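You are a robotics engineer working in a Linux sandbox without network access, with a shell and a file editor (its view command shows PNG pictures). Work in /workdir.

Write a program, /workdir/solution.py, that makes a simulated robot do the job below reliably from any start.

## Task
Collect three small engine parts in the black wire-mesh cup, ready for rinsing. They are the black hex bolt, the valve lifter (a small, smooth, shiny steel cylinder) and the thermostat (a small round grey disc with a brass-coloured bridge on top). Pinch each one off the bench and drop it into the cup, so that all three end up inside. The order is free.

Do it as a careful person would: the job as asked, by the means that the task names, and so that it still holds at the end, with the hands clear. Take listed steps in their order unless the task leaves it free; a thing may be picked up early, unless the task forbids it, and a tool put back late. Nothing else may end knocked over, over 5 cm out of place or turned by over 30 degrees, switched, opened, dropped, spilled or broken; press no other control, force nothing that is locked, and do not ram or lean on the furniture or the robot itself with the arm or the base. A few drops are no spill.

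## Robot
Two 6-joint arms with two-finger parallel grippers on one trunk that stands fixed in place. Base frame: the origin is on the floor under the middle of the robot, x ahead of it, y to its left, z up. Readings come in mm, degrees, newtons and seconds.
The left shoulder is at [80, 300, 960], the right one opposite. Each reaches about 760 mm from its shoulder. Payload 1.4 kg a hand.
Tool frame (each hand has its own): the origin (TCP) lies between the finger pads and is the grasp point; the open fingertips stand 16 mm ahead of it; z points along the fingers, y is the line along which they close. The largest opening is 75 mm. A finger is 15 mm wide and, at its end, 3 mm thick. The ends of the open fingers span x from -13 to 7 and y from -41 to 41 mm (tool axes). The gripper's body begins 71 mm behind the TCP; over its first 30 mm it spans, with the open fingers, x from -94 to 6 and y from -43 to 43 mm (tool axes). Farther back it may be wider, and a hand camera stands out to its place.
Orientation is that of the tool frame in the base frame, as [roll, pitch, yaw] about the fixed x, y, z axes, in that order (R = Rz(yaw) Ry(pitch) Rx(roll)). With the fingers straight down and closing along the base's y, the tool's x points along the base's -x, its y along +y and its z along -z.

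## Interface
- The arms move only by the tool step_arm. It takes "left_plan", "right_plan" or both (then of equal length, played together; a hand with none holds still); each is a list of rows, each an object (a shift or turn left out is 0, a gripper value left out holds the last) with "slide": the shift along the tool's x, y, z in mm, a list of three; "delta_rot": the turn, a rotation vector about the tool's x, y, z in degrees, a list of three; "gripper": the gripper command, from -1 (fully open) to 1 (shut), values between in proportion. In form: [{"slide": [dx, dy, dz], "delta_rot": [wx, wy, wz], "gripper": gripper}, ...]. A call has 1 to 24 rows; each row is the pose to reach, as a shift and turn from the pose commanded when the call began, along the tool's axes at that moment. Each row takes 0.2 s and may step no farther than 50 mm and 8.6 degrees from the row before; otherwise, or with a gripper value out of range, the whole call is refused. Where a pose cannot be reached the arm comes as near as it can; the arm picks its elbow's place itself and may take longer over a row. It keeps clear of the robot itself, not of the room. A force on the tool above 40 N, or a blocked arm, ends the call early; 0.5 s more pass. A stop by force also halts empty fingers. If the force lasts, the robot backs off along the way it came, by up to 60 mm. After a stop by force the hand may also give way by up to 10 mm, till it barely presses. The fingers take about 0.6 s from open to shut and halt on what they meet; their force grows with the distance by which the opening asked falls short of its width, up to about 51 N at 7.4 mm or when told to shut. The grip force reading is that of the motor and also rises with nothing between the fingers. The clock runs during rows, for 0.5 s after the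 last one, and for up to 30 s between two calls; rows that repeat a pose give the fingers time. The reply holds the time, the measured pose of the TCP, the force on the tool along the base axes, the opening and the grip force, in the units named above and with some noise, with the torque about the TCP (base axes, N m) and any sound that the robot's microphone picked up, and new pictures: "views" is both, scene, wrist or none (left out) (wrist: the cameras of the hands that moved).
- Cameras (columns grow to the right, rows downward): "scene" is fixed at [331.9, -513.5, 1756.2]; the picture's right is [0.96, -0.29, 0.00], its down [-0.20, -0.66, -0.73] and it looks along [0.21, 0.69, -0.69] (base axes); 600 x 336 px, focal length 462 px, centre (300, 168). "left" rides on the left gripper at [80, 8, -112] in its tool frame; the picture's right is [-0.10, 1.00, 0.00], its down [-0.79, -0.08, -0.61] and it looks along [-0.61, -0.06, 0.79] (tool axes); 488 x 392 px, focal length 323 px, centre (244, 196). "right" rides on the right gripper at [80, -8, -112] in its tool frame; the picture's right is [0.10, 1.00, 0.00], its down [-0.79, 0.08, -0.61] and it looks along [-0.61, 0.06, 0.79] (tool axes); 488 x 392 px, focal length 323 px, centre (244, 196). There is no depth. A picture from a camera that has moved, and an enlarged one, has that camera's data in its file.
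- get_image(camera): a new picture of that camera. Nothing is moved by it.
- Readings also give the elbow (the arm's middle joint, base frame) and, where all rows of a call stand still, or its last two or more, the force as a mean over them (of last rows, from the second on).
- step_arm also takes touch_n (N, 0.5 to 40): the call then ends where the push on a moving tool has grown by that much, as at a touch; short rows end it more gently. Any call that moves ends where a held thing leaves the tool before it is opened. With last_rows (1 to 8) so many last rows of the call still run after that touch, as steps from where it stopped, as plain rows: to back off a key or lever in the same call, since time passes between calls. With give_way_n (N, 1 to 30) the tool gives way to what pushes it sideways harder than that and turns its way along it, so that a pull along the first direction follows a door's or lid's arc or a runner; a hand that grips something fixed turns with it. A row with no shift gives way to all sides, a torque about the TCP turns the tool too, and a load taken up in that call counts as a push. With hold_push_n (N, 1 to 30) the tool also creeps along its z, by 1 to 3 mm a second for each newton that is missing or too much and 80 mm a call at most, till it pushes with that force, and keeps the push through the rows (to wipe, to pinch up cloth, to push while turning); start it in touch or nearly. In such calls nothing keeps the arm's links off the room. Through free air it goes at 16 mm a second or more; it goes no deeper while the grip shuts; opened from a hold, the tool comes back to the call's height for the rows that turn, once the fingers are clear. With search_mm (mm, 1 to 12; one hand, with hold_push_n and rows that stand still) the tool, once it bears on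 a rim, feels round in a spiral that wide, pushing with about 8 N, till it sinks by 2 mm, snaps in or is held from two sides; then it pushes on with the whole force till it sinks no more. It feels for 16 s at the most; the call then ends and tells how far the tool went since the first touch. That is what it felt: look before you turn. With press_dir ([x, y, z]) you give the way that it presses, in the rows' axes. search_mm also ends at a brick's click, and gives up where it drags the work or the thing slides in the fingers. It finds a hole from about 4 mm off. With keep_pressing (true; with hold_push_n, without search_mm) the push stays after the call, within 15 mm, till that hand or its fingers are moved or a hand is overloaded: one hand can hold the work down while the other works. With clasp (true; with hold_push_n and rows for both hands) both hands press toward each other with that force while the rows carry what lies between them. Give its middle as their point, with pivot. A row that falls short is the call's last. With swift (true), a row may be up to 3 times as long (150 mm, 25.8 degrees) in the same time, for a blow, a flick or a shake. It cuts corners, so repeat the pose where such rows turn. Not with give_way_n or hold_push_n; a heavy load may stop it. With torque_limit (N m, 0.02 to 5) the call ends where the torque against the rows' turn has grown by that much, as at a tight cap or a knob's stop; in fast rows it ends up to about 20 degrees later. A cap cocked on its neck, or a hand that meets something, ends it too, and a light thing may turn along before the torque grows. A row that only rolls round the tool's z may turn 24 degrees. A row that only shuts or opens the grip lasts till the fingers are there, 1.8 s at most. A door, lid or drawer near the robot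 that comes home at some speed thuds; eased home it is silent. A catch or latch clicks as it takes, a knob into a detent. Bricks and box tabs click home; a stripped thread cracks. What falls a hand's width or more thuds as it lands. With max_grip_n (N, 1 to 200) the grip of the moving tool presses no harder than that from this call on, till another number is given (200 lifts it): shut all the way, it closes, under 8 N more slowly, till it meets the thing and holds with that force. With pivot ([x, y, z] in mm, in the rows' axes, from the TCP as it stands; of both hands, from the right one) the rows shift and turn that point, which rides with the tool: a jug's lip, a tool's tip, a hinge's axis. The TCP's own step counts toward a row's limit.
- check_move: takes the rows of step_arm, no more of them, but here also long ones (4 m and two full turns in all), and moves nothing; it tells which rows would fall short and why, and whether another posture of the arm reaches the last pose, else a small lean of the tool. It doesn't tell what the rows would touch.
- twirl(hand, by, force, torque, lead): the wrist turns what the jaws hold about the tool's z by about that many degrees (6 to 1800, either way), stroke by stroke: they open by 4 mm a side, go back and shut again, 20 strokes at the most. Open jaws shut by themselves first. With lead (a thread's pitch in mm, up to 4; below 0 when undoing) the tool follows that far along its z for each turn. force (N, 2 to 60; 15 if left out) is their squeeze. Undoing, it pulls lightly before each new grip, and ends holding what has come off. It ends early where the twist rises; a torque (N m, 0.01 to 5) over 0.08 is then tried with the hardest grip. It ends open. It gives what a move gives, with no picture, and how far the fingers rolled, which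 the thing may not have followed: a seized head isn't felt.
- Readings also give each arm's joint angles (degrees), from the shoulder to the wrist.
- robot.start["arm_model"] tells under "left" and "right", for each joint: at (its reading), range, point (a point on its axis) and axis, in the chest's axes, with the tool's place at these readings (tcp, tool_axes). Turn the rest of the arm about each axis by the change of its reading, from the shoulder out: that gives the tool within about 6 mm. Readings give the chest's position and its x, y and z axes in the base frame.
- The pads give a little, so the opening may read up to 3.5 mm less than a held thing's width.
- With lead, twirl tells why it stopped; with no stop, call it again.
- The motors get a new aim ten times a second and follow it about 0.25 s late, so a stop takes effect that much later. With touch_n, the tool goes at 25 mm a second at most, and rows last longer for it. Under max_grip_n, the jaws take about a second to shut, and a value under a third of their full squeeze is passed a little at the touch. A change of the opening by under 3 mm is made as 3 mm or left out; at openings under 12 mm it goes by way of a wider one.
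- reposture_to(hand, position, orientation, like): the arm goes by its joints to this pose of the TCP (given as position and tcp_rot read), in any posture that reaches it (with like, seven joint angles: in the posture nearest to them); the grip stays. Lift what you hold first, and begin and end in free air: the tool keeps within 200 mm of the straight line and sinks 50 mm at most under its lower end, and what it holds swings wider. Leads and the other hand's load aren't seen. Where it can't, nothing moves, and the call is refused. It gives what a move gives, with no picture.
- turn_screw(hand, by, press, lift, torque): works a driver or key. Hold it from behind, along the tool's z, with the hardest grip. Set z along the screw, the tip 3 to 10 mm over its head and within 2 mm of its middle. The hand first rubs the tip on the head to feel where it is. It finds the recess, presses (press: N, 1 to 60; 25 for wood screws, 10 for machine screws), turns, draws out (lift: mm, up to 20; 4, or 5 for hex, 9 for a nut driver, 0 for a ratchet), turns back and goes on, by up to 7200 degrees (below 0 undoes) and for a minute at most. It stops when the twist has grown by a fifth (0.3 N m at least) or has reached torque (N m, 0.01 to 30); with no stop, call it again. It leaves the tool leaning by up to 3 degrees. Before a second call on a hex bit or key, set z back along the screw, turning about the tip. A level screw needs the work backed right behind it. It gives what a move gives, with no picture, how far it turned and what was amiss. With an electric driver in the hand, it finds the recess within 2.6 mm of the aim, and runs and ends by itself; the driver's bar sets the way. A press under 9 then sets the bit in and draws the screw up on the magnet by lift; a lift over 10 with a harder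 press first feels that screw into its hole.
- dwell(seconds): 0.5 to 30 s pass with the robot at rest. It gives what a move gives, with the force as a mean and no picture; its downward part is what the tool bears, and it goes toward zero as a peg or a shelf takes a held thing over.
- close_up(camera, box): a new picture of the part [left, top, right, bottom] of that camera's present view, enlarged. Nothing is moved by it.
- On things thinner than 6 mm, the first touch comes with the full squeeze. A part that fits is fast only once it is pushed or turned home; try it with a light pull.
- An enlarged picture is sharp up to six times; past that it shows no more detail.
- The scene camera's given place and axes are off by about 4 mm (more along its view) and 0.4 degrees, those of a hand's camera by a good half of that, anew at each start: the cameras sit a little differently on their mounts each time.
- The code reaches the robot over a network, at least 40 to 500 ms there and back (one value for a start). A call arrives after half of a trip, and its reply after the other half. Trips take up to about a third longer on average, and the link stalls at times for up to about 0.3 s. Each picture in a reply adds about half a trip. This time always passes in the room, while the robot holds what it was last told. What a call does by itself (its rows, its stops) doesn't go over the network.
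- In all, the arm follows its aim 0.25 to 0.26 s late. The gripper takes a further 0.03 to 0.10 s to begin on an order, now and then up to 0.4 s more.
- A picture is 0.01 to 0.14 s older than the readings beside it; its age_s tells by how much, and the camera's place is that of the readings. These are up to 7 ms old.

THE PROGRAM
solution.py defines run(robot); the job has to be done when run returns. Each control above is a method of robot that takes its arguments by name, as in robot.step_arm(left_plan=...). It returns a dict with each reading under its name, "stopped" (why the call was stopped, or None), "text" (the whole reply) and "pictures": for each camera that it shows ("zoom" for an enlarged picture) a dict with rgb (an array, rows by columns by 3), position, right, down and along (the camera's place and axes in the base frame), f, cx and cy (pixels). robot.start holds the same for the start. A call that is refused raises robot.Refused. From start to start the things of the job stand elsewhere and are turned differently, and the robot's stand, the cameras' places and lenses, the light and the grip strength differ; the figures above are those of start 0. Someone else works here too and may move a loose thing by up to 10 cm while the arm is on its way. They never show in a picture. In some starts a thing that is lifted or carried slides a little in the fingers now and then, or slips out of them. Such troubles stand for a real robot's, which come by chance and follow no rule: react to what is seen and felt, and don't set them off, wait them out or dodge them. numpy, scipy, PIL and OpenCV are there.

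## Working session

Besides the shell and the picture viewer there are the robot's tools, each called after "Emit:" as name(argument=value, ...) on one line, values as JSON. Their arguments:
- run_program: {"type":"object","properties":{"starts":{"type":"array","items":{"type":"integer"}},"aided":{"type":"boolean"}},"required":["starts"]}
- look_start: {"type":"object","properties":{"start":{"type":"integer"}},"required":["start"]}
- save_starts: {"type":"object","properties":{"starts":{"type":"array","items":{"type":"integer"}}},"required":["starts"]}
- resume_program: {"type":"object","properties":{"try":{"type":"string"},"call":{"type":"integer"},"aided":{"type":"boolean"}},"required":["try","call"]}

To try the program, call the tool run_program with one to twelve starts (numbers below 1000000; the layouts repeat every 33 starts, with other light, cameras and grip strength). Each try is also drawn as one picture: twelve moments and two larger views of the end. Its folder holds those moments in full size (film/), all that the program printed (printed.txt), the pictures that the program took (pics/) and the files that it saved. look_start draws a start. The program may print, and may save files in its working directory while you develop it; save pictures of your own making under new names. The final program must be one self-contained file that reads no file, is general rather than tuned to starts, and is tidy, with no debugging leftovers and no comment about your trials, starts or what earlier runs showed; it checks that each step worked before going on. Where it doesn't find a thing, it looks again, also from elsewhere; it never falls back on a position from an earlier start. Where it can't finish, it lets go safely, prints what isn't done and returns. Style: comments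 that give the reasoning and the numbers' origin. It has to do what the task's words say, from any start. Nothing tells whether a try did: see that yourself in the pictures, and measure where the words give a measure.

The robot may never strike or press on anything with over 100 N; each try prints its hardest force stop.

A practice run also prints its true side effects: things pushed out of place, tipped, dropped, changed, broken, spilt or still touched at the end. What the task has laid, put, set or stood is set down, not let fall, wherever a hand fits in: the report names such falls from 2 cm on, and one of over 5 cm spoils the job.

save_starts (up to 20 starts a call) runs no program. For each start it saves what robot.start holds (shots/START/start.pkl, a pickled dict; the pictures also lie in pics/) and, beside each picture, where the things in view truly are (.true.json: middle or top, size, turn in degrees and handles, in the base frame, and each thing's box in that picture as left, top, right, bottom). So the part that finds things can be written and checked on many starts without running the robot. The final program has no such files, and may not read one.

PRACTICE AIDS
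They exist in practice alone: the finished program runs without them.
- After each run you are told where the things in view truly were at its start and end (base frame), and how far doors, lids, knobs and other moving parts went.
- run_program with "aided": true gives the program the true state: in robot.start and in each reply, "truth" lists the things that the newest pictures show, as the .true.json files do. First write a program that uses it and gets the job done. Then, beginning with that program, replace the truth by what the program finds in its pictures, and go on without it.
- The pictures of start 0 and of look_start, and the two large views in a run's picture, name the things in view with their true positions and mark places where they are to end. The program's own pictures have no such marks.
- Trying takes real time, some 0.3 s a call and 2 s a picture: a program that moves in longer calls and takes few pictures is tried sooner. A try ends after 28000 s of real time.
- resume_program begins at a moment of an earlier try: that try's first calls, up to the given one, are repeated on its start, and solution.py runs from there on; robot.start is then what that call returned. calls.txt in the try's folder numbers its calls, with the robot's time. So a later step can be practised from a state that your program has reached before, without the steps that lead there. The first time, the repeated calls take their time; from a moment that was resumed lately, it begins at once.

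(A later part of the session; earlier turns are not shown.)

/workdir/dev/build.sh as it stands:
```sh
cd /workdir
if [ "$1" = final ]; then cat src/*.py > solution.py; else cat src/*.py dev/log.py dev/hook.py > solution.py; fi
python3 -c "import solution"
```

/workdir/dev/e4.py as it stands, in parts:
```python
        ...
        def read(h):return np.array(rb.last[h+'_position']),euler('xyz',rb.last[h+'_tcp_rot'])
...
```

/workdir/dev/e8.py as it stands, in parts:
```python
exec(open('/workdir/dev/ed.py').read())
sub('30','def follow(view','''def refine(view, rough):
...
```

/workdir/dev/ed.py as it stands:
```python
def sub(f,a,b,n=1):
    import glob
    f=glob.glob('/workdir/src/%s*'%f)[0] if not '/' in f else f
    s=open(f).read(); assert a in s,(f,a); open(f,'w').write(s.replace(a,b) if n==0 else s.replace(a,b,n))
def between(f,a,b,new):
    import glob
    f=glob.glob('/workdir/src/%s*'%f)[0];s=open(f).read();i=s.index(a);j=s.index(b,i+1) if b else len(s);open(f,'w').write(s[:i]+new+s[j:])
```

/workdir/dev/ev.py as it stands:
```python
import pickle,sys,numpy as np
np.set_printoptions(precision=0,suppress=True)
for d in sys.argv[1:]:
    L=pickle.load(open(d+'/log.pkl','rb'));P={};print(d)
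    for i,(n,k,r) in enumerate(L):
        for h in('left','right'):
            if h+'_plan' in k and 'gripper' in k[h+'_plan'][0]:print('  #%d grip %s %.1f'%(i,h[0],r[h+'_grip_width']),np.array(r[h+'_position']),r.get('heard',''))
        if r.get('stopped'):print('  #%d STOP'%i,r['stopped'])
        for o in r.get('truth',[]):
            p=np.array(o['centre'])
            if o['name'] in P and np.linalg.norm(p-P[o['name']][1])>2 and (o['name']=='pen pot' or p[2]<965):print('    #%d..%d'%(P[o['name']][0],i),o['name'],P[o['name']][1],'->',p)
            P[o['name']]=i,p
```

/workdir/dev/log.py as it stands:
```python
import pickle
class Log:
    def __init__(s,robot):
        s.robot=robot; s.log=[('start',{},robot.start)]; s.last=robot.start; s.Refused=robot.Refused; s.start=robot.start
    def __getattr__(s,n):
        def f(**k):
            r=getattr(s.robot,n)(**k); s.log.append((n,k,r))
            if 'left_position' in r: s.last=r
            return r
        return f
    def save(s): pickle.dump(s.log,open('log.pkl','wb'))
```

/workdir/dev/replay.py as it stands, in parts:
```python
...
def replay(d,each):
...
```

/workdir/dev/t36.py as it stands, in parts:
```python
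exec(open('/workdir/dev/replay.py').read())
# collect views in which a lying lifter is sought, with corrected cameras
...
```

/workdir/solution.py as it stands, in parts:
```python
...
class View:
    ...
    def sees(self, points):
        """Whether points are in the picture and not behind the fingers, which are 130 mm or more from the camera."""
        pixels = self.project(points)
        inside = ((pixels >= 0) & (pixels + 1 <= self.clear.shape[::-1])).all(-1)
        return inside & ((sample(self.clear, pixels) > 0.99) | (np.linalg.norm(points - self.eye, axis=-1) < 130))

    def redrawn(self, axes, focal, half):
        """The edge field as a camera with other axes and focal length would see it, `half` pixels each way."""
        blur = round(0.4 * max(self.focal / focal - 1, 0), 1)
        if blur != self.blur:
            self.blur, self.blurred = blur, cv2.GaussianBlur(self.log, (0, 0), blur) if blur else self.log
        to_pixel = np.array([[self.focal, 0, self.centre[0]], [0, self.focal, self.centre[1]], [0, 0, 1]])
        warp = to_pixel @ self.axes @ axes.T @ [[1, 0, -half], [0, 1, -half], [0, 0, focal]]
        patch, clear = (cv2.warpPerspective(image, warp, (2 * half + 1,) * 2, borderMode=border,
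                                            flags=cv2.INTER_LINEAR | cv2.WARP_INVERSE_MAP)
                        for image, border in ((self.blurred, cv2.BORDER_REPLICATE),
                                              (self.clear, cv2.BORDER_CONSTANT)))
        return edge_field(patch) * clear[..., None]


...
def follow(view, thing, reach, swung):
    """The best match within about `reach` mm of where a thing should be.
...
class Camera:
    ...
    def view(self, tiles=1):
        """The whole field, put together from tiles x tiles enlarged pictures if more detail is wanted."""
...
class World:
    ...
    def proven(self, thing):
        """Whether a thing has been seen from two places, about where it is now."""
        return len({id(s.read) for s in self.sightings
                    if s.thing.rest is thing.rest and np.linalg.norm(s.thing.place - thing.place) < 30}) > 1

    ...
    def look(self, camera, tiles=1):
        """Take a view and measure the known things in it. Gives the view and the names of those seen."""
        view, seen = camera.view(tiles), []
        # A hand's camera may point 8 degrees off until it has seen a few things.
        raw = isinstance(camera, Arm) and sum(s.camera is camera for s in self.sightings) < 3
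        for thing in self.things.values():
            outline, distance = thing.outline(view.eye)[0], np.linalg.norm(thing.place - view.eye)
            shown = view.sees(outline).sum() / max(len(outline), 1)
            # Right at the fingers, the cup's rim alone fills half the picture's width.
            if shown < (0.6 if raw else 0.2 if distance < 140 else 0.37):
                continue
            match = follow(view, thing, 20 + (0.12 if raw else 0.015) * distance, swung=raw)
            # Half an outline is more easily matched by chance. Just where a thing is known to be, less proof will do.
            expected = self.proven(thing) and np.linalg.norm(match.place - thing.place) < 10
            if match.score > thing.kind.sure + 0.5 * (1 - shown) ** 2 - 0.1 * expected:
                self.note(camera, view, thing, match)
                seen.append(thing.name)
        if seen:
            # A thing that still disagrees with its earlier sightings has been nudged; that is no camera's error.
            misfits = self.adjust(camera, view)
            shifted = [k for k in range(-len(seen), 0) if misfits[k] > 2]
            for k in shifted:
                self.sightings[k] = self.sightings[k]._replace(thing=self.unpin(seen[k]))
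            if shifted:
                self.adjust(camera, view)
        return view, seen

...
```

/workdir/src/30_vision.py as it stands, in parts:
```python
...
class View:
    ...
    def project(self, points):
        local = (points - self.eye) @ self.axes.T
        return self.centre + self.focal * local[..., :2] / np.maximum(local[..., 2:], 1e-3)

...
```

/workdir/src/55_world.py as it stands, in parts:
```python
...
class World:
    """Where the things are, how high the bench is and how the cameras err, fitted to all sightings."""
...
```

Emit:
run_program(starts=[323,324,326,327,329,330], aided=true)

```text
start 323: the program ran to its end; ended at 314 s after 196 calls; force stops 0; side effects: none; picture: runs/019_start323/film.png
truly, at the start (base frame, mm): hex bolt middle [511.0, -64.0, 905.0], turned 72.0 degrees; pen pot middle [710.0, 85.0, 944.0], turned -177.0 degrees; gummed valve lifter middle [546.0, 52.0, 919.0], turned 18.0 degrees; thermostat middle [526.0, -231.0, 905.0], turned -43.0 degrees; timing gear middle [515.0, 221.0, 907.0], turned -87.0 degrees; ball bearing middle [492.0, 427.0, 903.0], turned -85.0 degrees; rocker arm middle [688.0, -403.0, 905.0], turned 7.0 degrees; water pump middle [690.0, -158.0, 941.0], turned -84.0 degrees; twin-cam head middle [682.0, 449.0, 990.0], turned -86.0 degrees
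truly, at the end (base frame, mm): hex bolt middle [724.0, 86.0, 908.0], turned 26.0 degrees; pen pot middle [725.0, 84.0, 944.0], turned -176.0 degrees; gummed valve lifter middle [734.0, 79.0, 919.0], turned 30.0 degrees; thermostat middle [728.0, 77.0, 942.0], turned -43.0 degrees
FAULT slip thermostat [ 586. -123. 1015.]
Setback: the thermostat has left the fingers
FAULT slip lifter [ 539.   71. 1017.]
Setback: the lifter has left the fingers
Done: the three parts were dropped into the cup, and none lies around it.

start 324: the program ran to its end; ended at 245 s after 157 calls; force stops 0; side effects: none; picture: runs/019_start324/film.png
truly, at the start (base frame, mm): hex bolt middle [483.0, -265.0, 910.0], turned 109.0 degrees; pen pot middle [785.0, -101.0, 949.0], turned -40.0 degrees; gummed valve lifter middle [586.0, -144.0, 924.0], turned 38.0 degrees; thermostat middle [566.0, -342.0, 911.0], turned 96.0 degrees; ball bearing middle [600.0, 261.0, 909.0], turned -98.0 degrees; oil filter middle [622.0, 474.0, 950.0], turned -94.0 degrees; timing gear middle [575.0, 55.0, 912.0], turned -100.0 degrees; twin-cam head middle [790.0, 239.0, 995.0], turned -100.0 degrees; rocker arm middle [648.0, -560.0, 911.0], turned -7.0 degrees
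truly, at the end (base frame, mm): hex bolt middle [792.0, -91.0, 911.0], turned 118.0 degrees; pen pot middle [795.0, -90.0, 949.0], turned -42.0 degrees; gummed valve lifter middle [769.0, -89.0, 928.0], turned 0.0 degrees; thermostat middle [809.0, -84.0, 920.0], turned 141.0 degrees
FAULT slip thermostat [ 616. -266. 1024.]
Setback: the thermostat has left the fingers
FAULT slip lifter [ 586. -142.  954.]
Done: the three parts were dropped into the cup, and none lies around it.

start 326: the program ran to its end; ended at 221 s after 150 calls; force stops 0; side effects: none; picture: runs/019_start326/film.png
truly, at the start (base frame, mm): hex bolt middle [512.0, 146.0, 915.0], turned 166.0 degrees; pen pot middle [802.0, 248.0, 954.0], turned 22.0 degrees; gummed valve lifter middle [497.0, 291.0, 929.0], turned 87.0 degrees; thermostat middle [513.0, 27.0, 915.0], turned -79.0 degrees; timing gear middle [513.0, 421.0, 917.0], turned -89.0 degrees; rocker arm middle [714.0, -274.0, 915.0], turned 5.0 degrees; water pump middle [724.0, -29.0, 951.0], turned -86.0 degrees
truly, at the end (base frame, mm): hex bolt middle [804.0, 242.0, 919.0], turned 128.0 degrees; pen pot middle [810.0, 245.0, 954.0], turned 24.0 degrees; gummed valve lifter middle [797.0, 229.0, 933.0], turned 146.0 degrees; thermostat middle [827.0, 252.0, 926.0], turned -49.0 degrees
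FAULT slip thermostat [509.  28. 935.]
FAULT slip bolt [504. 145. 927.]
Setback: the bolt has left the fingers
FAULT slip lifter [490. 292. 953.]
Done: the three parts were dropped into the cup, and none lies around it.

start 327: the program ran to its end; ended at 774 s after 386 calls; force stops 0; side effects: none; picture: runs/019_start327/film.png
truly, at the start (base frame, mm): hex bolt middle [668.0, -60.0, 906.0], turned 67.0 degrees; pen pot middle [785.0, -51.0, 945.0], turned 115.0 degrees; gummed valve lifter middle [552.0, 91.0, 920.0], turned -82.0 degrees; thermostat middle [537.0, -140.0, 906.0], turned -163.0 degrees; timing gear middle [547.0, 186.0, 908.0], turned -97.0 degrees; ball bearing middle [562.0, 393.0, 904.0], turned -95.0 degrees; oil filter middle [573.0, 607.0, 946.0], turned -91.0 degrees; rocker arm middle [718.0, -467.0, 906.0], turned -4.0 degrees; twin-cam head middle [752.0, 381.0, 991.0], turned -97.0 degrees; water pump middle [763.0, -225.0, 942.0], turned -94.0 degrees
truly, at the end (base frame, mm): hex bolt middle [791.0, -44.0, 908.0], turned 31.0 degrees; pen pot middle [792.0, -47.0, 945.0], turned 115.0 degrees; gummed valve lifter middle [799.0, -61.0, 910.0], turned 118.0 degrees; thermostat middle [805.0, -390.0, 920.0], turned -3.0 degrees
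FAULT slip thermostat [ 643. -232. 1021.]
Setback: the thermostat has left the fingers
Setback: not found: thermostat
FAULT slip lifter [ 585.  -32. 1015.]
Setback: the lifter has left the fingers
FAULT slip bolt [653. -68. 927.]
Setback: the bolt has left the fingers
Setback: no clear pinch for: thermostat
Setback: no clear pinch for: thermostat
Setback: no clear pinch for: thermostat
Setback: no clear pinch for: thermostat
Not known to be in the cup: thermostat

start 329: the program ran to its end; ended at 1436 s after 524 calls; force stops 0; side effects: thermostat s1 on the floor; picture: runs/019_start329/film.png
truly, at the start (base frame, mm): hex bolt middle [551.0, 36.0, 919.0], turned -98.0 degrees; pen pot middle [767.0, 121.0, 958.0], turned 71.0 degrees; gummed valve lifter middle [604.0, 96.0, 933.0], turned 110.0 degrees; thermostat middle [557.0, -213.0, 919.0], turned 164.0 degrees; timing gear middle [522.0, 252.0, 921.0], turned -87.0 degrees; ball bearing middle [502.0, 459.0, 917.0], turned -86.0 degrees; rocker arm middle [728.0, -328.0, 919.0], turned 6.0 degrees; water pump middle [732.0, -82.0, 955.0], turned -85.0 degrees; twin-cam head middle [691.0, 479.0, 1004.0], turned -87.0 degrees
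truly, at the end (base frame, mm): hex bolt middle [763.0, 111.0, 922.0], turned 172.0 degrees; pen pot middle [765.0, 115.0, 958.0], turned 86.0 degrees; gummed valve lifter middle [768.0, 131.0, 923.0], turned 75.0 degrees; oil filter middle [476.0, 671.0, 959.0], turned -81.0 degrees
Setback: the lifter is not where it was
FAULT slip lifter [604.  97. 959.]
FAULT slip thermostat [ 532.   62. 1035.]
Setback: the thermostat has left the fingers
Setback: not found: thermostat
Setback: the bolt is not where it was
Setback: not found: thermostat
Setback: not found: thermostat
Setback: not found: thermostat
Setback: not found: thermostat
Not known to be in the cup: thermostat

start 330: the program ran to its end; ended at 280 s after 192 calls; force stops 0; side effects: none; picture: runs/019_start330/film.png
truly, at the start (base frame, mm): hex bolt middle [531.0, 124.0, 903.0], turned -103.0 degrees; pen pot middle [787.0, 211.0, 942.0], turned -115.0 degrees; gummed valve lifter middle [636.0, 163.0, 917.0], turned -22.0 degrees; thermostat middle [525.0, -40.0, 904.0], turned 1.0 degrees; timing gear middle [527.0, 341.0, 905.0], turned -90.0 degrees; rocker arm middle [707.0, -246.0, 904.0], turned 4.0 degrees; twin-cam head middle [706.0, 559.0, 988.0], turned -90.0 degrees; water pump middle [722.0, -1.0, 940.0], turned -87.0 degrees
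truly, at the end (base frame, mm): hex bolt middle [754.0, 230.0, 931.0], turned -117.0 degrees; pen pot middle [765.0, 208.0, 942.0], turned -108.0 degrees; gummed valve lifter middle [757.0, 194.0, 919.0], turned 62.0 degrees; thermostat middle [784.0, 204.0, 914.0], turned -43.0 degrees
FAULT slip thermostat [530. -43. 941.]
Setback: the thermostat has left the fingers
FAULT slip lifter [641. 161. 948.]
Setback: the lifter has left the fingers
FAULT slip bolt [533. 127. 921.]
Setback: the bolt has left the fingers
Done: the three parts were dropped into the cup, and none lies around it.
```

```bash
cd /workdir && python3 dev/ev.py runs/019_start329 runs/019_start330 | cut -c1-130; grep -n -B5 "SETBACK in confirm" runs/019_start329/trace.txt | sed 's/ err .*//' | cut -c1-260
```

```text
runs/019_start329
  #58 grip l 20.0 [609.  99. 941.] 
    #57..58 gummed valve lifter [604.  96. 933.] -> [603.  98. 933.]
    #58..59 gummed valve lifter [603.  98. 933.] -> [598. 100. 950.]
  #60 grip l 34.0 [602. 101. 957.] 
    #59..60 gummed valve lifter [598. 100. 950.] -> [597.  99. 933.]
  #61 grip l 20.0 [603. 101. 957.] 
  #75 grip l 45.1 [ 765.  123. 1026.] 
    #74..75 pen pot [767. 121. 958.] -> [762. 115. 958.]
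    #74..75 gummed valve lifter [ 775.  119. 1007.] -> [761. 117. 924.]
  #87 grip r 51.1 [ 565. -213.  929.] 
    #87..88 thermostat [ 557. -214.  919.] -> [ 555. -213.  941.]
    #88..89 thermostat [ 555. -213.  941.] -> [538. -71. 957.]
    #89..90 thermostat [538. -71. 957.] -> [538. -72. 927.]
    #90..91 thermostat [538. -72. 927.] -> [539. -71. 919.]
  #92 grip r 75.1 [545. -67. 929.] 
  #101 grip l 75.1 [ 115.  622. 1124.] 
  #111 grip l 52.9 [541. -70. 932.] 
    #110..111 thermostat [539. -71. 919.] -> [541. -70. 919.]
    #111..112 thermostat [541. -70. 919.] -> [540. -69. 941.]
  #115 grip l 67.0 [ 531.   65. 1036.] thud, thud
    #114..115 hex bolt [551.  36. 919.] -> [575.  29. 919.]
    #114..115 thermostat [ 532.   63. 1026.] -> [ 311. -139.   36.]
  #116 grip l 0.0 [ 531.   64. 1037.] thud, thud, thud, thud
    #115..116 thermostat [ 311. -139.   36.] -> [  188. -2168.    52.]
    #116..117 thermostat [  188. -2168.    52.] -> [  170. -2015.    26.]
  #118 grip l 74.4 [ 755.  121. 1092.] 
    #117..118 thermostat [  170. -2015.    26.] -> [  153. -2026.    26.]
  #240 grip l 9.2 [569.  28. 930.] 
    #240..241 hex bolt [576.  29. 920.] -> [573.  29. 939.]
  #249 grip l 36.3 [ 753.  120. 1027.] 
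    #248..249 hex bolt [ 763.  116. 1029.] -> [763. 111. 922.]
    #248..249 pen pot [762. 115. 958.] -> [765. 115. 958.]
    #248..249 gummed valve lifter [761. 117. 924.] -> [768. 131. 923.]
runs/019_start330
  #53 grip l 51.8 [528. -36. 911.] 
    #53..54 thermostat [527. -40. 904.] -> [528. -40. 927.]
  #55 grip l 65.7 [527. -34. 930.] 
    #54..55 thermostat [528. -40. 927.] -> [542. -56. 911.]
  #56 grip l 0.0 [529. -36. 934.] 
    #55..56 thermostat [542. -56. 911.] -> [550. -56. 910.]
  #58 grip l 74.9 [ 552.  132. 1017.] 
  #76 grip l 51.2 [560. -55. 912.] 
    #75..76 thermostat [550. -56. 910.] -> [553. -52. 910.]
    #76..77 thermostat [553. -52. 910.] -> [551. -52. 929.]
  #85 grip l 74.9 [ 792.  212. 1002.] 
    #84..85 pen pot [787. 211. 942.] -> [767. 209. 942.]
    #84..85 thermostat [ 783.  213. 1002.] -> [780. 207. 915.]
    #85..86 thermostat [780. 207. 915.] -> [778. 203. 915.]
  #95 grip l 20.1 [638. 163. 913.] 
    #95..96 gummed valve lifter [636. 163. 917.] -> [635. 163. 948.]
  #97 grip l 34.0 [639. 162. 950.] 
    #96..97 gummed valve lifter [635. 163. 948.] -> [676. 147. 904.]
  #98 grip l 0.0 [639. 162. 950.] 
  #100 grip l 74.6 [ 617.  145. 1022.] 
  #120 grip l 10.6 [529. 129. 909.] 
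    #120..121 hex bolt [532. 123. 903.] -> [529. 124. 916.]
  #122 grip l 24.8 [529. 130. 924.] 
    #121..122 hex bolt [529. 124. 916.] -> [528. 123. 903.]
  #123 grip l 0.0 [529. 129. 924.] 
  #125 grip l 74.9 [ 589.  155. 1017.] 
  #137 grip l 10.9 [524. 128. 908.] 
    #137..138 hex bolt [527. 122. 903.] -> [528. 122. 916.]
  #146 grip l 35.6 [ 771.  209. 1001.] 
    #145..146 hex bolt [ 766.  208. 1019.] -> [767. 199. 927.]
    #145..146 thermostat [778. 203. 915.] -> [786. 205. 915.]
  #150 grip l 56.8 [ 595.  193. 1015.] 
  #160 grip l 20.1 [681. 145. 905.] 
    #160..161 gummed valve lifter [677. 146. 904.] -> [673. 148. 904.]
  #177 grip l 45.2 [ 769.  209. 1002.] 
    #176..177 hex bolt [767. 199. 927.] -> [754. 230. 931.]
    #176..177 pen pot [768. 209. 942.] -> [765. 208. 942.]
    #176..177 gummed valve lifter [ 765.  209. 1004.] -> [757. 194. 919.]
    #176..177 thermostat [786. 205. 915.] -> [784. 204. 914.]
28- 69.2 #43 look 5 right head 0.89 head 0.89 head 0.89 head 0.89 pump 0.59 pump 0.64 pump 0.60 pump 0.59 gear 0.75 gear 0.75 gear 0.76 gear 0.76 bolt 0.86 bolt 0.85 bolt 0.86 bolt 0.87 lift 0.09 lift 0.22 lift 0.23 lift 0.25 seen ['head', 'pump', 'gear', 'bol
29- 69.2 #43 INSPECT
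30- 75.0 #44     drive r 1 to [ 511.   81. 1038.] L50 off [ 0.6 -0.7 -1.6] dq [-0.1  0.2 -0.2  0.2 -0.2  0.1] w 75.1
31- 75.0 #49 look 6 right cup 0.51 cup 0.78 cup 0.82 cup 0.53 head 0.83 head 0.83 head 0.83 head 0.83 gear 0.35 gear 0.61 gear 0.61 gear 0.61 lift 0.05 lift 0.13 lift 0.17 lift 0.19 seen ['cup', 'head', 'gear'] lvl 908.1
32- 75.0 #49   seek lifter FOUND [605.2  96.6 932.3] 0 0.83@605,96/0 0.38@522,203/90 0.34@559,243/90 cpu 27
33: 75.0 #49 SETBACK in confirm the lifter is not where it was
--
198-504.6 #229     drive l 1 to [ 378.  214. 1125.] L29 off [-0.2 -2.5  0.2] dq [-0.5  0.2 -0.3  0.1  0.2 -0.4] w 74.4
199-508.0 #230     drive l 1 to [548.  91. 971.] L42 off [2.8 0.6 1.2] dq [ 0.1  1.4 -2.9  1.3  0.   0.1] w 74.4
200-509.2 #231     drive l 1 to [548.  91. 971.] L42 off [ 0.7  1.4 -2.3] dq [ 0.1 -0.4  1.3 -0.8  0.1  0.1] w 74.4
201-509.2 #232 look 36 left bolt 0.37 bolt 0.29 bolt 0.27 bolt 0.28 seen [] lvl 903.8
202-509.2 #232   seek bolt FOUND [577.8  23.5 910.5] 93.5 0.92@577,23/93 0.40@468,51/93 0.40@679,-36/93 cpu 171
203:509.2 #232 SETBACK in confirm the bolt is not where it was
```

```bash
cd /workdir && grep -v "drive" runs/019_start329/trace.txt | sed 's/ err .*//' | cut -c1-330 | sed -n 5,24p; sed -n '/#76 /,/#87 /p' runs/019_start330/trace.txt | sed 's/ err .*//' | cut -c1-200; python3 -c "
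import cv2,numpy as np
s=cv2.imread('runs/019_start329/v01_scene.jpg')
a=cv2.resize(s[350:850,800:1422],(976,784));b=cv2.resize(cv2.imread('runs/019_start329/v03_left.jpg'),(976,784))
cv2.imwrite('dev/a.png',np.hstack([a,b]))"
```

```text
  9.1 #6 SURVEY
 17.2 #18 look 1 scene  seen [] lvl 900.0
 17.2 #18   seek cup FOUND [768.5 124.  955.6] 0 0.75@768,123/0 0.23@877,534/0 0.22@742,-54/0 cpu 1
 17.2 #18   seek head FOUND [ 691.7  301.1 1002.2] 0 0.90@691,301/0 0.68@684,410/0 0.63@678,520/0 cpu 5
 17.2 #18   seek pump FOUND [735.6 -51.1 951.4] 0 0.73@735,-51/0 0.33@1020,117/0 0.28@1002,435/0 cpu 11
 17.2 #18   seek gear FOUND [522.6 256.  921. ] 0 0.71@522,256/0 0.25@831,84/0 0.23@507,464/0 cpu 12
 17.2 #18   seek thermostat FOUND [ 556.4 -206.5  927.4] 0 0.67@556,-206/0 0.34@488,464/0 0.29@845,394/0 cpu 15
 17.2 #18   seek bolt FOUND [552.3  38.7 914.7] 93.5 0.85@552,38/93 0.53@730,14/93 0.48@732,-766/93 cpu 21
 17.2 #18   seek lifter FOUND [604.3  99.9 931.6] 0 0.72@604,99/0 0.33@607,-461/0 0.28@645,-855/0 cpu 21
 46.9 #24 look 2 left cup 0.80 cup 0.78 cup 0.82 cup 0.78 gear 0.71 gear 0.71 gear 0.70 gear 0.69 ther 0.76 ther 0.62 bolt 0.82 bolt 0.82 bolt 0.80 bolt 0.79 lift 0.80 lift 0.80 lift 0.80 lift 0.79 seen ['cup', 'gear', 'ther', 'bolt', 'lift'] lvl 907.8
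 51.3 #30 look 3 left cup 0.75 cup 0.76 cup 0.79 cup 0.74 pump 0.65 pump 0.64 pump 0.63 pump 0.66 ther 0.82 ther 0.83 ther 0.76 ther 0.83 bolt 0.86 bolt 0.88 bolt 0.86 bolt 0.88 lift 0.80 lift 0.80 lift 0.79 lift 0.78 seen ['cup', 'pump', 'ther', 'bolt', 'lift'] lvl 908.1
 64.4 #37 look 4 right pump 0.38 pump 0.63 pump 0.63 pump 0.64 ther 0.77 ther 0.75 ther 0.74 ther 0.76 bolt 0.15 bolt 0.89 bolt 0.86 bolt 0.81 lift 0.06 lift 0.68 lift 0.68 lift 0.68 seen ['pump', 'ther', 'bolt', 'lift'] lvl 908.4
 69.2 #43 look 5 right head 0.89 head 0.89 head 0.89 head 0.89 pump 0.59 pump 0.64 pump 0.60 pump 0.59 gear 0.75 gear 0.75 gear 0.76 gear 0.76 bolt 0.86 bolt 0.85 bolt 0.86 bolt 0.87 lift 0.09 lift 0.22 lift 0.23 lift 0.25 seen ['head', 'pump', 'gear', 'bolt'] lvl 907.7
 69.2 #43 INSPECT
 75.0 #49 look 6 right cup 0.51 cup 0.78 cup 0.82 cup 0.53 head 0.83 head 0.83 head 0.83 head 0.83 gear 0.35 gear 0.61 gear 0.61 gear 0.61 lift 0.05 lift 0.13 lift 0.17 lift 0.19 seen ['cup', 'head', 'gear'] lvl 908.1
 75.0 #49   seek lifter FOUND [605.2  96.6 932.3] 0 0.83@605,96/0 0.38@522,203/90 0.34@559,243/90 cpu 27
 75.0 #49 SETBACK in confirm the lifter is not where it was
 75.0 #49 SETBACK in inspect the lifter is not where it was
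 75.0 #49 RECOVER
 75.0 #49   grip 75.0 -> 75.1 [ 117.6  622.2 1129. ] 
117.4 #76   grip 0 -> 51.2 [559.4 -61.8 919.6] 
118.8 #77     drive l 1 to [560. -62. 950.] L45 off [-2.6  0.4 -9.2] dq [-0.1  0.7  0.1  0.5 -0.  -0.1] w 51.2
118.8 #77 DROP
118.8 #77 INSPECT
121.3 #78     drive l 1 to [ 550.  128. 1023.] L50 off [0.1 0.9 0.2] dq [ 0.1  0.  -0.1  0.2 -0.   0.1] w 51.2
121.3 #79 look 12 left cup 0.79 cup 0.80 cup 0.79 cup 0.80 pump 0.65 pump 0.66 pump 0.65 pump 0.66 lift 0.72 lift 0.72 lift 0.73 lift 0.74 seen ['cup', 'pump', 'lift'] lvl 891.9
121.3 #79   confirmed cup [792.7 210.9 939.4]
124.5 #80     drive l 1 to [ 786.  212. 1067.] L89 off [-2.  -0.3 -3.8] dq [-0.1 -0.4  0.6  1.   0.4 -0.3] w 51.2
126.2 #81     drive l 1 to [ 792.  211. 1014.] L84 off [ 0.3  2.1 -3.6] dq [ 0.2  0.1  0.5 -0.4 -0.1 -0.1] w 51.2
126.2 #82 look 13 left cup 0.39 cup 0.78 cup 0.78 cup 0.41 seen ['cup'] lvl 890.3
127.8 #83     drive l 1 to [ 788.  211. 1020.] L84 off [ 0.1  1.  -5. ] dq [ 0.2  0.2  0.2  0.  -0.4  0.2] w 51.2
127.8 #84 look 14 left cup 0.83 cup 0.83 cup 0.51 cup 0.57 seen ['cup'] lvl 890.3
129.9 #85   grip 75.0 -> 74.9 [ 786.7  213.1 1011.2] 
131.6 #86     drive l 1 to [ 781.  214. 1068.] L88 off [ 1.7 -1.3  6.1] dq [ 0.   0.5 -1.2 -0.5 -0.3 -0.3] w 74.9
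131.6 #86 INSPECT
134.1 #87     drive l 2 to [ 604.  233. 1020.] L56 off [ 4.6 -4.3  9.6] dq [-0.4  0.  -1.  -0.7  0.2  0.1] w 74.9
```

View /workdir/dev/a.png

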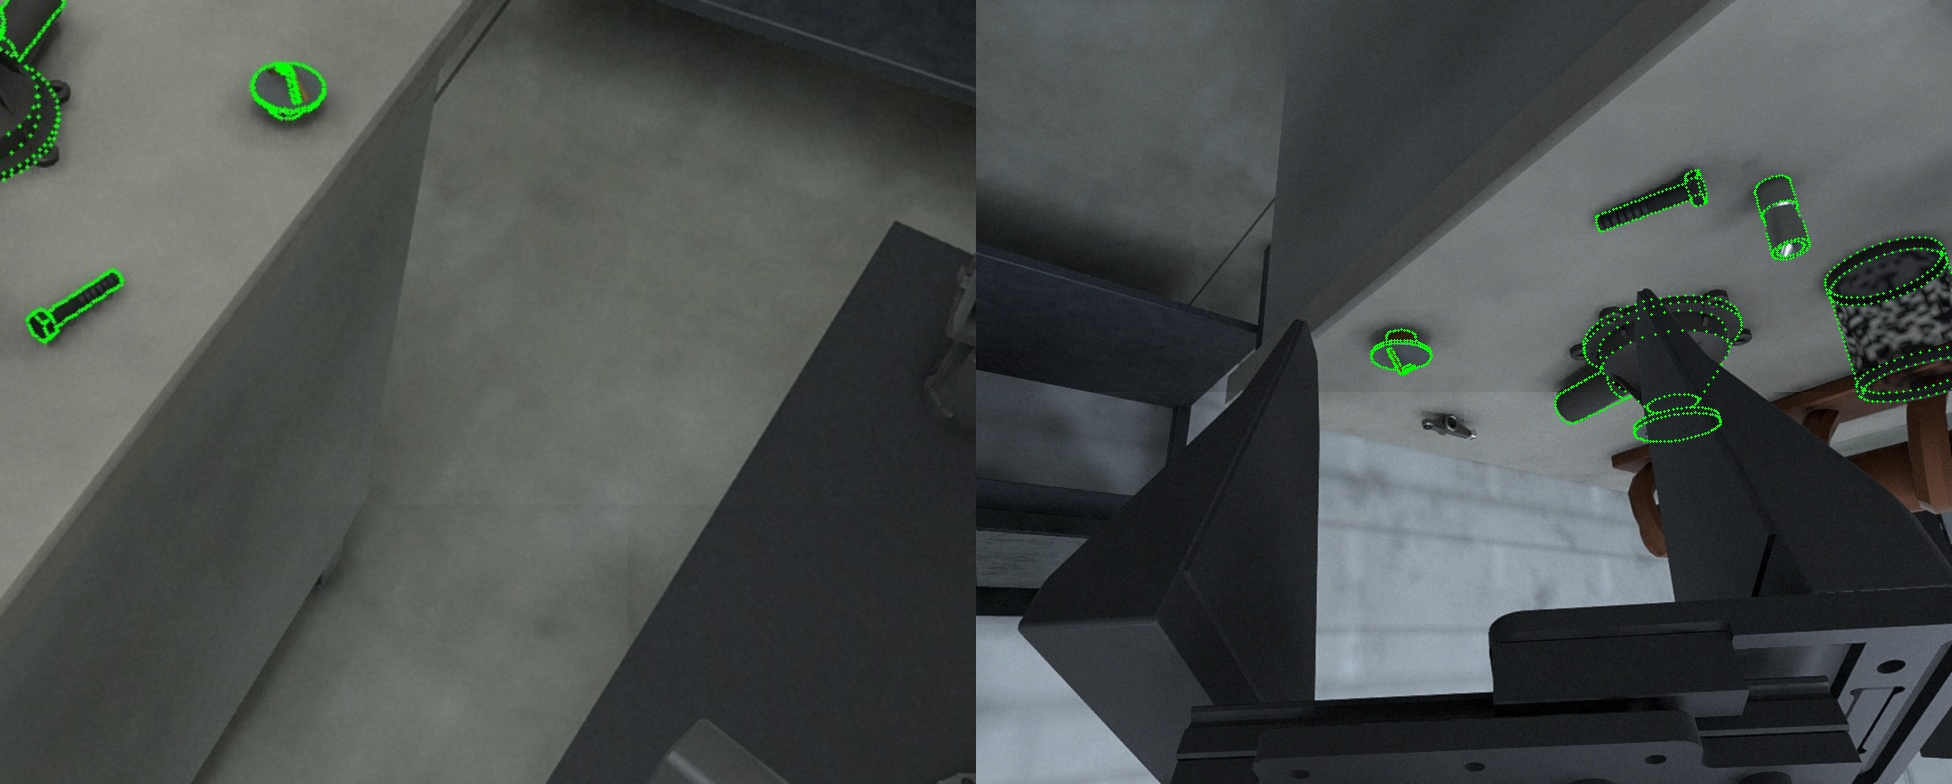

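View /workdir/runs/019_start329/v04_right.jpg

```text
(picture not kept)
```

```bash
cd /workdir && cat > dev/t40.py <<'E'
exec(open('/workdir/dev/replay.py').read())
ls=least_squares
def least_squares(f,g,**k):
    r=ls(f,g,**k);print('   fit nfev',r.nfev,'status',r.status,'cost %.1f'%r.cost,'start %.1f'%(4*(np.sqrt(1+f(g)**2/4)-1)).sum());return r
ad=World.adjust;nt=World.note
def adjust(w,c,v):
    r=ad(w,c,v);print('  misfits',r[-6:],c.error,w.things['lifter'].place if 'lifter' in w.things else '');return r
def note(w,c,v,t,m):
    print('  note',t.name,v.project(m.place),v.project(t.place),'range',np.linalg.norm(m.place-v.eye).round(),np.linalg.norm(t.place-v.eye).round());nt(w,c,v,t,m)
World.adjust=adjust;World.note=note
def each(job,cam,n,i,T):
    print('look',n)
    if n==5:sys.exit()
replay('runs/019_start329',each)
E
python3 dev/t40.py | tail -32
```

```text
  note cup [534. 387.] [534.8 387.9] range 570.0 569.0
  note gear [643.5 103.9] [643.6 101.9] range 368.0 370.0
  note thermostat [ 39.7 322.5] [ 39.4 327.2] range 598.0 604.0
  note bolt [313.6 229.1] [312.9 231.9] range 456.0 449.0
  note lifter [431.6 272.1] [431.8 273.6] range 453.0 451.0
   fit nfev 5 status 2 cost 1.3 start 3.4
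  misfits [0.1 0.  0.4 0.5 0.7 0.1] [ 0.  -0.  -0.  -0.1 -0.1 -0.3 -0.5  0.1  0. ] [604.8  99.2 931.5]
look 2
  note cup [925.7 323.6] [923.8 319.7] range 591.0 593.0
  note pump [691.7 379.6] [690.9 377.8] range 609.0 606.0
  note thermostat [424.7 356. ] [424.5 353. ] range 563.0 566.0
  note bolt [672.2 205.3] [670.1 202.8] range 447.0 448.0
  note lifter [805.  217.5] [803.9 213.7] range 463.0 464.0
   fit nfev 4 status 2 cost 1.7 start 4.5
  misfits [0.3 0.2 0.3 0.6 0.2 0.1] [ 0.   0.   0.  -0.1 -0.4 -0.5 -0.4  0.3 -0. ] [605.   97.5 931.9]
look 3
  note pump [478.3 395.3] [494.6 385.7] range 566.0 563.0
  note thermostat [363.7 182.2] [370.7 178.9] range 396.0 392.0
  note bolt [705.2 291.5] [715.7 265.4] range 502.0 488.0
  note lifter [792.9 423. ] [736.1 337.5] range 578.0 547.0
   fit nfev 10 status 2 cost 82.6 start 141.8
  misfits [ 1.2  2.9  1.3  1.   3.1 20.2] [ 0.4  0.3  0.1  0.5 -2.6 -3.9 -1.4  2.  -0.5] [597.9  98.5 943.1]
   fit nfev 12 status 2 cost 21.8 start 88.4
  misfits [0.1 0.1 0.6 0.5 1.8 8.1] [ 0.4  0.1  0.1  0.8 -1.4 -3.6 -1.5  1.7  0.2] [624.3 186.9 937.2]
look 4
  note head [444.1 471.7] [444.  471.8] range 691.0 689.0
  note pump [ 80.4 308.9] [ 78.2 306.1] range 585.0 585.0
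  note gear [546.9 343.5] [547.1 342. ] range 580.0 582.0
  note bolt [329.1 234.4] [327.6 231.8] range 487.0 482.0
   fit nfev 4 status 2 cost 18.4 start 20.9
  misfits [1.3 7.2 0.2 0.2 0.4 0.4] [ 0.4  0.1  0.   1.  -1.3 -3.5 -1.3  1.4  0.3] [620.6 181.7 935.1]
look 5
```

```bash
cd /workdir && cat > dev/e9.py <<'E'
exec(open('/workdir/dev/ed.py').read())
sub('30','    def redrawn(self','''    def shows(self, thing):
        """The share of a thing's outline that it sees."""
        outline = thing.outline(self.eye)[0]
        return self.sees(outline).sum() / max(len(outline), 1)

    def redrawn(self''')
between('55','            outline, distance = thing','                self.note(camera, view, thing, match)','''            distance = np.linalg.norm(thing.place - view.eye)
            # Right at the fingers a small share will do: the cup's rim alone then spans half the picture.
            least = 0.6 if raw else 0.2 if distance < 140 else 0.37
            if view.shows(thing) < least:
                continue
            match = follow(view, thing, 20 + (0.12 if raw else 0.015) * distance, swung=raw)
            # Half an outline is more easily matched by chance. Just where a thing is known to be, less proof will do.
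            shown, expected = view.shows(match), self.proven(thing) and np.linalg.norm(match.place - thing.place) < 10
            if shown >= least and match.score > thing.kind.sure + 0.5 * (1 - shown) ** 2 - 0.1 * expected:
''')
open('/workdir/src/00_about.py','w').write('''"""Collect the hex bolt, the valve lifter and the thermostat in the wire-mesh cup.

Things are found by matching their outlines in the pictures. Their known sizes
give depth, and one fit over all sightings gives their places, the bench's
height, and the errors of the cameras and of the arms' readings. The hand
looks again just before each pinch and each release, so what is left of those
errors cancels.

A part is pinched by the arm that gets at it best. If that arm does not reach
the cup, it sets the part down where the other one can take it. The job goes
step by step from what is known now, so the same steps deal with a thing that
has been moved, a pinch that missed and a part that has slipped.

Lengths are in mm and angles in degrees, in the base frame unless said otherwise.
"""

''')
E
python3 dev/e9.py && sh dev/build.sh final && awk 'length>120{print FILENAME": "FNR}' src/*.py; python3 -m pyflakes solution.py 2>&1 | head; python3 - <<'E'
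import ast,re
s=open('/workdir/solution.py').read();t=ast.parse(s)
for n in ast.walk(t):
    if isinstance(n,(ast.FunctionDef,ast.ClassDef)) and len(re.findall(r'\b'+n.name+r'\b',s))<2:print('unused',n.name)
    if isinstance(n,ast.FunctionDef):
        st={x.id for x in ast.walk(n) if isinstance(x,ast.Name) and isinstance(x.ctx,ast.Store)}|{a.arg for a in n.args.args}
        ld={x.id for x in ast.walk(n) if isinstance(x,ast.Name) and isinstance(x.ctx,ast.Load)}
        if st-ld-{'_','self'}:print(n.name,st-ld-{'_','self'})
for w in set(re.findall(r'\b[A-Z_]{3,}\b',s)):
    if len(re.findall(r'\b'+w+r'\b',s))<2 and 'cv2.'+w not in s:print('once',w)
E
cat src/60_job.py
```

```text
python3.13: No module named pyflakes
unused run
scan {'kind'}
once ZYZ
# ----------------------------------------------------------------------- job

TURNS = 45  # steps in all: an undisturbed job takes 11, and each setback or relay about 3 more
SEARCHES = 4  # so many surveys in a row may be in vain
RELAY_COST = 6.0  # handing a part on is about as risky as a pinch that is 50 degrees askew


def needed(plan, purpose):
    if plan.q is None:
        raise Setback("no clear pose in reach " + purpose)
    return plan


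class Job:
    def __init__(self, robot):
        self.scene, self.arms = Camera(robot, "scene"), [Arm(robot, "left"), Arm(robot, "right")]
        self.world = World([self.scene, *self.arms])
        self.things = self.world.things
        self.dropped = set()  # parts that were let go over the cup
        self.unchecked = []  # those of them that have not yet been sought around it
        self.last_known = {}  # things that went missing, as they were last known for certain
        self.pinch = NO_PLAN  # how the held part was taken
        self.surveyed, self.in_vain = False, 0

    # Getting about

    def planner(self, arm, held=None):
        return Planner(arm, self.world, held or arm.held)

    def other(self, arm):
        return self.arms[arm is self.arms[0]]

    def holder(self):
        return next((arm for arm in self.arms if arm.held), None)

    def move(self, arm, q):
        if abs(q - arm.posture()).max() > 3:
            arm.drive(self.planner(arm).route(arm.posture(), q), BRISK)

    def lookout(self, arm, swing, lean=29):
        """Drawn in and higher than anything on the bench, the camera sees it from 400 mm outward."""
        return postures(arm.base, arm.base + euler("z", swing) @ [330, 0, 165], tool_axes(swing, lean))[0][0]

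    def park(self, arm):
        """Swung outward, an arm is out of the scene camera's way and the other arm's."""
        if arm.posture()[0] * arm.side < 75:
            self.move(arm, self.lookout(arm, arm.posture()[0]))
        self.move(arm, self.lookout(arm, 80 * arm.side))

    def travel(self, arm, q):
        """One arm works at a time. Wide swings are made drawn in, clear of things that are not known."""
        self.park(self.other(arm))
        if arm.posture()[0] * arm.side > 75:
            self.move(arm, self.lookout(arm, q[0]))
        self.move(arm, q)

    def recover(self, arm):
        """At the start and after a setback: note a lost part, get into free air and regain the command."""
        if arm.held and arm.width < EMPTY:
            self.let_go(arm)
        if not arm.held:
            arm.grip(arm.spread)
        q = arm.posture()
        if not self.world.sightings:  # the hands begin just in front of the bench's edge, and below it
            tcp, axes = arm.pose()
            heights = np.linspace(tcp[2], max(tcp[2], USUAL_BENCH + 100), 3)[1:]
            arm.drive([postures(arm.base, np.r_[tcp[:2], z], axes)[0][0] for z in heights], BRISK)
            arm.drive(self.lookout(arm, q[0]), BRISK)
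        elif self.planner(arm).gaps(q, arm.width)[0] < 2 * EASY_GAP:  # nothing overhangs, so up is always free
            arm.drive(raised(q, HOVER), GENTLE)
        if not arm.anchored:
            arm.anchor()

    # Finding things

    def missing(self):
        accounted = [*self.things, *self.dropped, *(arm.held.name for arm in self.arms if arm.held)]
        return [name for name in NEEDED if name not in accounted]

    def lost(self):
        return [self.last_known[name] for name in self.missing() if name in self.last_known]

    def scan(self, camera, tiles):
        """Look, and search the view for all that is not known, large things first."""
        view, _ = self.world.look(camera, tiles)
        for name, kind in KINDS.items():
            if name in self.missing() and name in self.last_known:  # a part that slips may bounce and roll
                self.world.seek(camera, view, name, self.last_known[name].place, 300)
            elif name in self.missing():
                self.world.seek(camera, view, name, thorough=self.surveyed or self.in_vain > 0)
            elif not self.surveyed and name not in (*self.things, *NEEDED) and "cup" in self.things:
                self.world.seek(camera, view, name, self.things["cup"].place, 450)

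    def scan_from(self, arm, q):
        if q is not None:
            self.travel(arm, q)
            self.scan(arm, 2)

    def outlooks(self):
        """Arms and postures to look from, ever farther afield, and other ones after a search in vain."""
        for sweep in ((12, -12), (40, -35)):
            for arm, aside in itertools.product(self.arms, sweep):
                known = self.lost() or [thing for thing in self.world.landmarks() if thing.name in NEEDED]
                middle = np.mean([thing.place for thing in known] or [[600, 0, 0]], 0)  # else straight ahead
                swing = bearing(middle - arm.base) + (aside + 7 * self.in_vain) * arm.side
                yield arm, self.lookout(arm, swing, 29 + 8 * (self.in_vain % 2))
            for thing, arm in itertools.product(self.lost(), self.arms):
                yield arm, self.planner(arm).vantage(thing, 40).q

    def survey(self):
        """Find what is missing: where it was last known, then by the scene camera, then from both hands.

        The first time, each hand looks twice in any case. That tells its errors,
        and shows neighbours that the scene camera does not.
        """
        holder, sought = self.holder(), {thing.name for thing in self.lost()} or set(self.missing())
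        for thing in self.lost()[:1]:
            arm = holder or self.inspector(thing)
            self.scan_from(arm, self.planner(arm).vantage(thing, 80).q)
        if not sought <= set(self.things):
            for arm in self.arms:
                if not arm.held:
                    self.park(arm)
            self.scan(self.scene, 3)
        for count, (arm, q) in enumerate(self.outlooks()):
            if sought <= set(self.things) and (self.surveyed or count >= 4):
                break
            if self.holder():  # the load is spared a trip over the floor
                self.set_down(holder, self.pinch)
            self.scan_from(arm, q)
        self.surveyed = self.surveyed or "cup" in self.things
        if not sought <= set(self.things):
            self.in_vain += 1
            self.last_known.clear()
            self.world.refuted.clear()
            raise Setback("not found: " + ", ".join(self.missing()))

    def confirm(self, arm, name, tiles=1):
        """Measure a thing with the hand's camera; it has to be where it was thought to be. Gives the view."""
        view, seen = self.world.look(arm, tiles)
        if name not in seen:
            thing = self.things.pop(name)
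            self.world.refuted.append(thing)
            if self.world.proven(thing):
                self.last_known[name] = thing
            if name not in self.dropped:
                self.world.seek(arm, view, name, thing.place, 130)  # someone may have moved it by 100 mm
            raise Setback(f"the {name} is not where it was")
        self.dropped.discard(name)
        return view

    def inspector(self, thing):
        return min(self.arms, key=lambda arm: self.planner(arm).vantage(thing).cost)

    def inspect(self, arm, name, tiles=1):
        self.travel(arm, needed(self.planner(arm).vantage(self.things[name]), f"to see the {name}").q)
        return self.confirm(arm, name, tiles)

    def strays(self, camera, view, names):
        """Those of the dropped parts that seem to lie around the cup instead."""
        around = self.things["cup"].place
        return [name for name in names if self.world.seek(camera, view, name, around, 250, extra=0.05)]

    # Choosing

    @staticmethod
    def in_hand(part, tcp, axes):
        """A part in the tool frame after the jaws have centred it and turned it into line."""
        held = part.moved(*into(tcp, axes))
        held.place[1] = 0
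        held.tilt_to(np.array([0, 1.0, 0]), 90)
        return held

    def choose(self, names):
        """The easiest pinch, as (arm, name, least lean)."""
        options = []
        for name, arm in itertools.product(names, self.arms):
            plan = self.planner(arm).grasp(self.things[name])
            if plan.q is not None:
                held = self.in_hand(self.things[name], *pose_of(arm.base, plan.q))
                drop = self.planner(arm, held).drop(self.things["cup"])
                cost = plan.cost + min(drop.cost / 2, RELAY_COST) + 1.5 * PARTS.index(name)
                options.append((cost, arm, name, drop.q is None))
        if not options:
            self.things.clear()
            self.surveyed, self.in_vain = False, self.in_vain + 1
            raise Setback("no clear pinch for: " + ", ".join(names))
        _, arm, name, hand_on = min(options, key=lambda option: option[0])

        def with_relay(least_lean):
            """A part is set down at the lean at which it was taken, and far spots need much lean."""
            grasp = self.planner(arm).grasp(self.things[name], least_lean=least_lean)
            if grasp.q is None:
                return np.inf
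            held = self.in_hand(self.things[name], *pose_of(arm.base, grasp.q))
            return grasp.cost + self.relay(arm, held, grasp).cost

        return arm, name, min((30, 38, 44, 50), key=with_relay) if hand_on else 0

    def spots(self, name):
        """Free places that both arms reach, best first."""
        spots = grid(range(300, 700, 10), range(-200, 201, 10), [self.world.level])
        inside = self.world.inland(spots)
        room = distance_to([b for t in self.things.values() if t.name != name for b in t.blocks()], spots)
        reach = np.max([np.linalg.norm((spots - base)[:, :2], axis=1) for base in BASES.values()], 0)
        cost = (np.maximum(reach - 540, 0) / 50) ** 2 + (90 / np.maximum(room, 1)) ** 2 + 20 / (np.abs(inside) + 10)
        return [spots[k, :2] for k in np.argsort(cost) if inside[k] > 0 and room[k] > 40 and reach[k] < 670]

    def relay(self, arm, held, pinch):
        """The best way to set a part down where the other arm can pinch it."""
        taker, planner, best, tried = self.other(arm), self.planner(arm, held), NO_PLAN, []
        for spot in self.spots(held.name):
            if len(tried) == 8 or any(np.linalg.norm(spot - other) < 30 for other in tried):
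                continue
            tried.append(spot)
            # A lying part has to point toward the arm that takes it.
            facing = arm if held.rest.tilt % 180 == 0 else taker
            plan = planner.set_down(spot, pose_of(arm.base, pinch.q)[1], bearing(spot - facing.base[:2]))
            if plan.cost < best.cost:
                laid = held.moved(*pose_of(arm.base, plan.q)[::-1])
                cost = plan.cost + self.planner(taker).grasp(laid).cost + 0.2 * len(tried)
                if cost < best.cost:
                    best = plan._replace(cost=cost)
        return best

    # Handling

    def pick(self, arm, name, least_lean):
        def planned(like=None):
            return needed(self.planner(arm).grasp(self.things[name], like, least_lean), f"to pinch the {name}")

        def before(distance):
            return backed_off(arm.base, plan.q, distance)[0][0]

        plan = planned()
        arm.grip(plan.opening)
        self.travel(arm, before(STANDOFFS[0]))
        for standoff in STANDOFFS:
            arm.settle(before(standoff), 6)
            self.confirm(arm, name)
            plan = planned(plan)
            arm.settle(before(standoff), 6)
        if arm.settle(plan.q, 2.5) > 8:
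            raise Setback(f"the fingers did not get to the {name}")
        sink = dip(pose_of(arm.base, plan.q)[1], plan.opening - KINDS[name].width)
        if sink > 1:
            arm.drive(raised(plan.q, -sink / DEGREE), GENTLE)
        arm.grip(0)
        part = self.things.pop(name)
        # A rod that jams askew holds the jaws up to a finger's width farther apart.
        if not EMPTY < arm.width < part.kind.width + 18:
            self.last_known[name] = part
            self.world.refuted.append(part)
            raise Setback(f"the pinch missed the {name}")
        arm.held, self.pinch, self.in_vain = self.in_hand(part, *arm.pose()), plan, 0
        arm.drive(raised(plan.q, 3), GENTLE)

    def enter(self, arm, insist):
        """Dip the load into the cup. Gives the plan, or None if it insists on seeing the rim and does not.

        Play in the shoulder can leave the hand a centimetre aside, so it looks
        again with the load just over the rim, and once more when it is in.
        """
        self.inspect(arm, "cup")
        plan = needed(self.planner(arm).drop(self.things["cup"]), "over the cup")
        self.travel(arm, raised(plan.q, HOVER))
        load = arm.held.moved(*pose_of(arm.base, plan.q)[::-1])
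        depth = self.things["cup"].points()[:, 2].max() + 5 - load.points()[:, 2].min()
        for lift in (max(depth, 0) / DEGREE, 0):
            arm.settle(raised(plan.q, lift), 6)
            if "cup" not in self.world.look(arm)[1] and insist:
                arm.drive(raised(plan.q, HOVER), GENTLE)
                return None
            better, insist = self.planner(arm).drop(self.things["cup"], plan), False
            plan = plan if better.q is None else better
            if arm.settle(raised(plan.q, lift), 3) > 10:
                raise Setback("the hand did not get over the cup")
        return plan

    def drop(self, arm):
        # The rim is hard to make out edge on. If it does not show, a second look from afar has to do.
        plan = self.enter(arm, insist=True) or self.enter(arm, insist=False)
        load = arm.held.moved(*arm.pose()[::-1])
        if np.hypot(*(load.place - self.things["cup"].place)[:2]) > CUP_MOUTH - 12:
            raise Setback(f"the {load.name} is not over the cup")
        arm.held = None
        self.dropped.add(load.name)
        self.unchecked.append(load.name)
        self.world.unpin("cup")
        arm.grip(plan.opening)
        arm.drive(raised(arm.posture(), HOVER), GENTLE)

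    def let_go(self, arm):
        """The load is to be sought on the bench under the hand."""
        part, arm.held = arm.held.moved(*arm.pose()[::-1]), None
        part.place[2] = self.world.level + part.rest.height
        self.last_known[part.name] = part

    def set_down(self, arm, plan):
        name, ready = arm.held.name, backed_off(arm.base, plan.q, STANDOFFS[0])[0][0]
        self.travel(arm, raised(plan.q, HOVER))
        arm.settle(raised(plan.q, 1), 5)
        # Aimed 5 mm into the bench, the soft arm rests the part on it with 1 or 2 N.
        arm.drive(raised(plan.q, -0.5), GENTLE / 3)
        self.let_go(arm)
        arm.grip(plan.opening)
        arm.drive(ready, GENTLE)
        self.world.seek(arm, self.world.look(arm)[0], name, self.last_known[name].place, 60)

    def advance(self):
        """Do the one step that the present state calls for. True when the job is done."""
        holder, waiting = self.holder(), [name for name in PARTS if name in self.things]
        unproven = [t for t in self.things.values() if t.name in NEEDED and not self.world.proven(t)]
        if "cup" not in self.things or self.lost() or (self.missing() and not (holder or waiting)):
            self.survey()
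        elif holder and self.planner(holder).drop(self.things["cup"]).q is not None:
            self.drop(holder)
        elif holder:
            plan = self.relay(holder, holder.held, self.pinch)
            self.set_down(holder, self.pinch if plan.q is None else plan)
        elif self.unchecked:
            arm = self.inspector(self.things["cup"])
            self.strays(arm, self.inspect(arm, "cup"), self.unchecked)
            self.unchecked.clear()
        elif unproven:
            self.inspect(self.inspector(unproven[0]), unproven[0].name, 2)
        elif waiting:
            self.pick(*self.choose(waiting))
        else:
            for arm in self.arms:
                self.park(arm)
            return not self.strays(self.scene, self.world.look(self.scene, 3)[0], PARTS)
        return False

    def wind_up(self, arm):
        """Put back what the arm holds, and draw it clear."""
        self.recover(arm)
        if arm.held:
            self.set_down(arm, self.pinch)
        self.park(arm)


def run(robot):
    job, upset = Job(robot), True
    for _ in range(TURNS):
        try:
            for arm in job.arms if upset else []:
                job.recover(arm)
            upset = False
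            if job.advance():
                print("Done: the three parts were dropped into the cup, and none lies around it.")
                return
        except (Setback, robot.Refused) as trouble:
            print("Setback:", trouble)
            upset = True
        if job.in_vain == SEARCHES:
            break
    for arm in job.arms:
        try:
            job.wind_up(arm)
        except (Setback, robot.Refused) as trouble:
            print(f"The {arm.name} arm is not clear:", trouble)
    print("Not known to be in the cup:", ", ".join(name for name in PARTS if name not in job.dropped) or "none")
```

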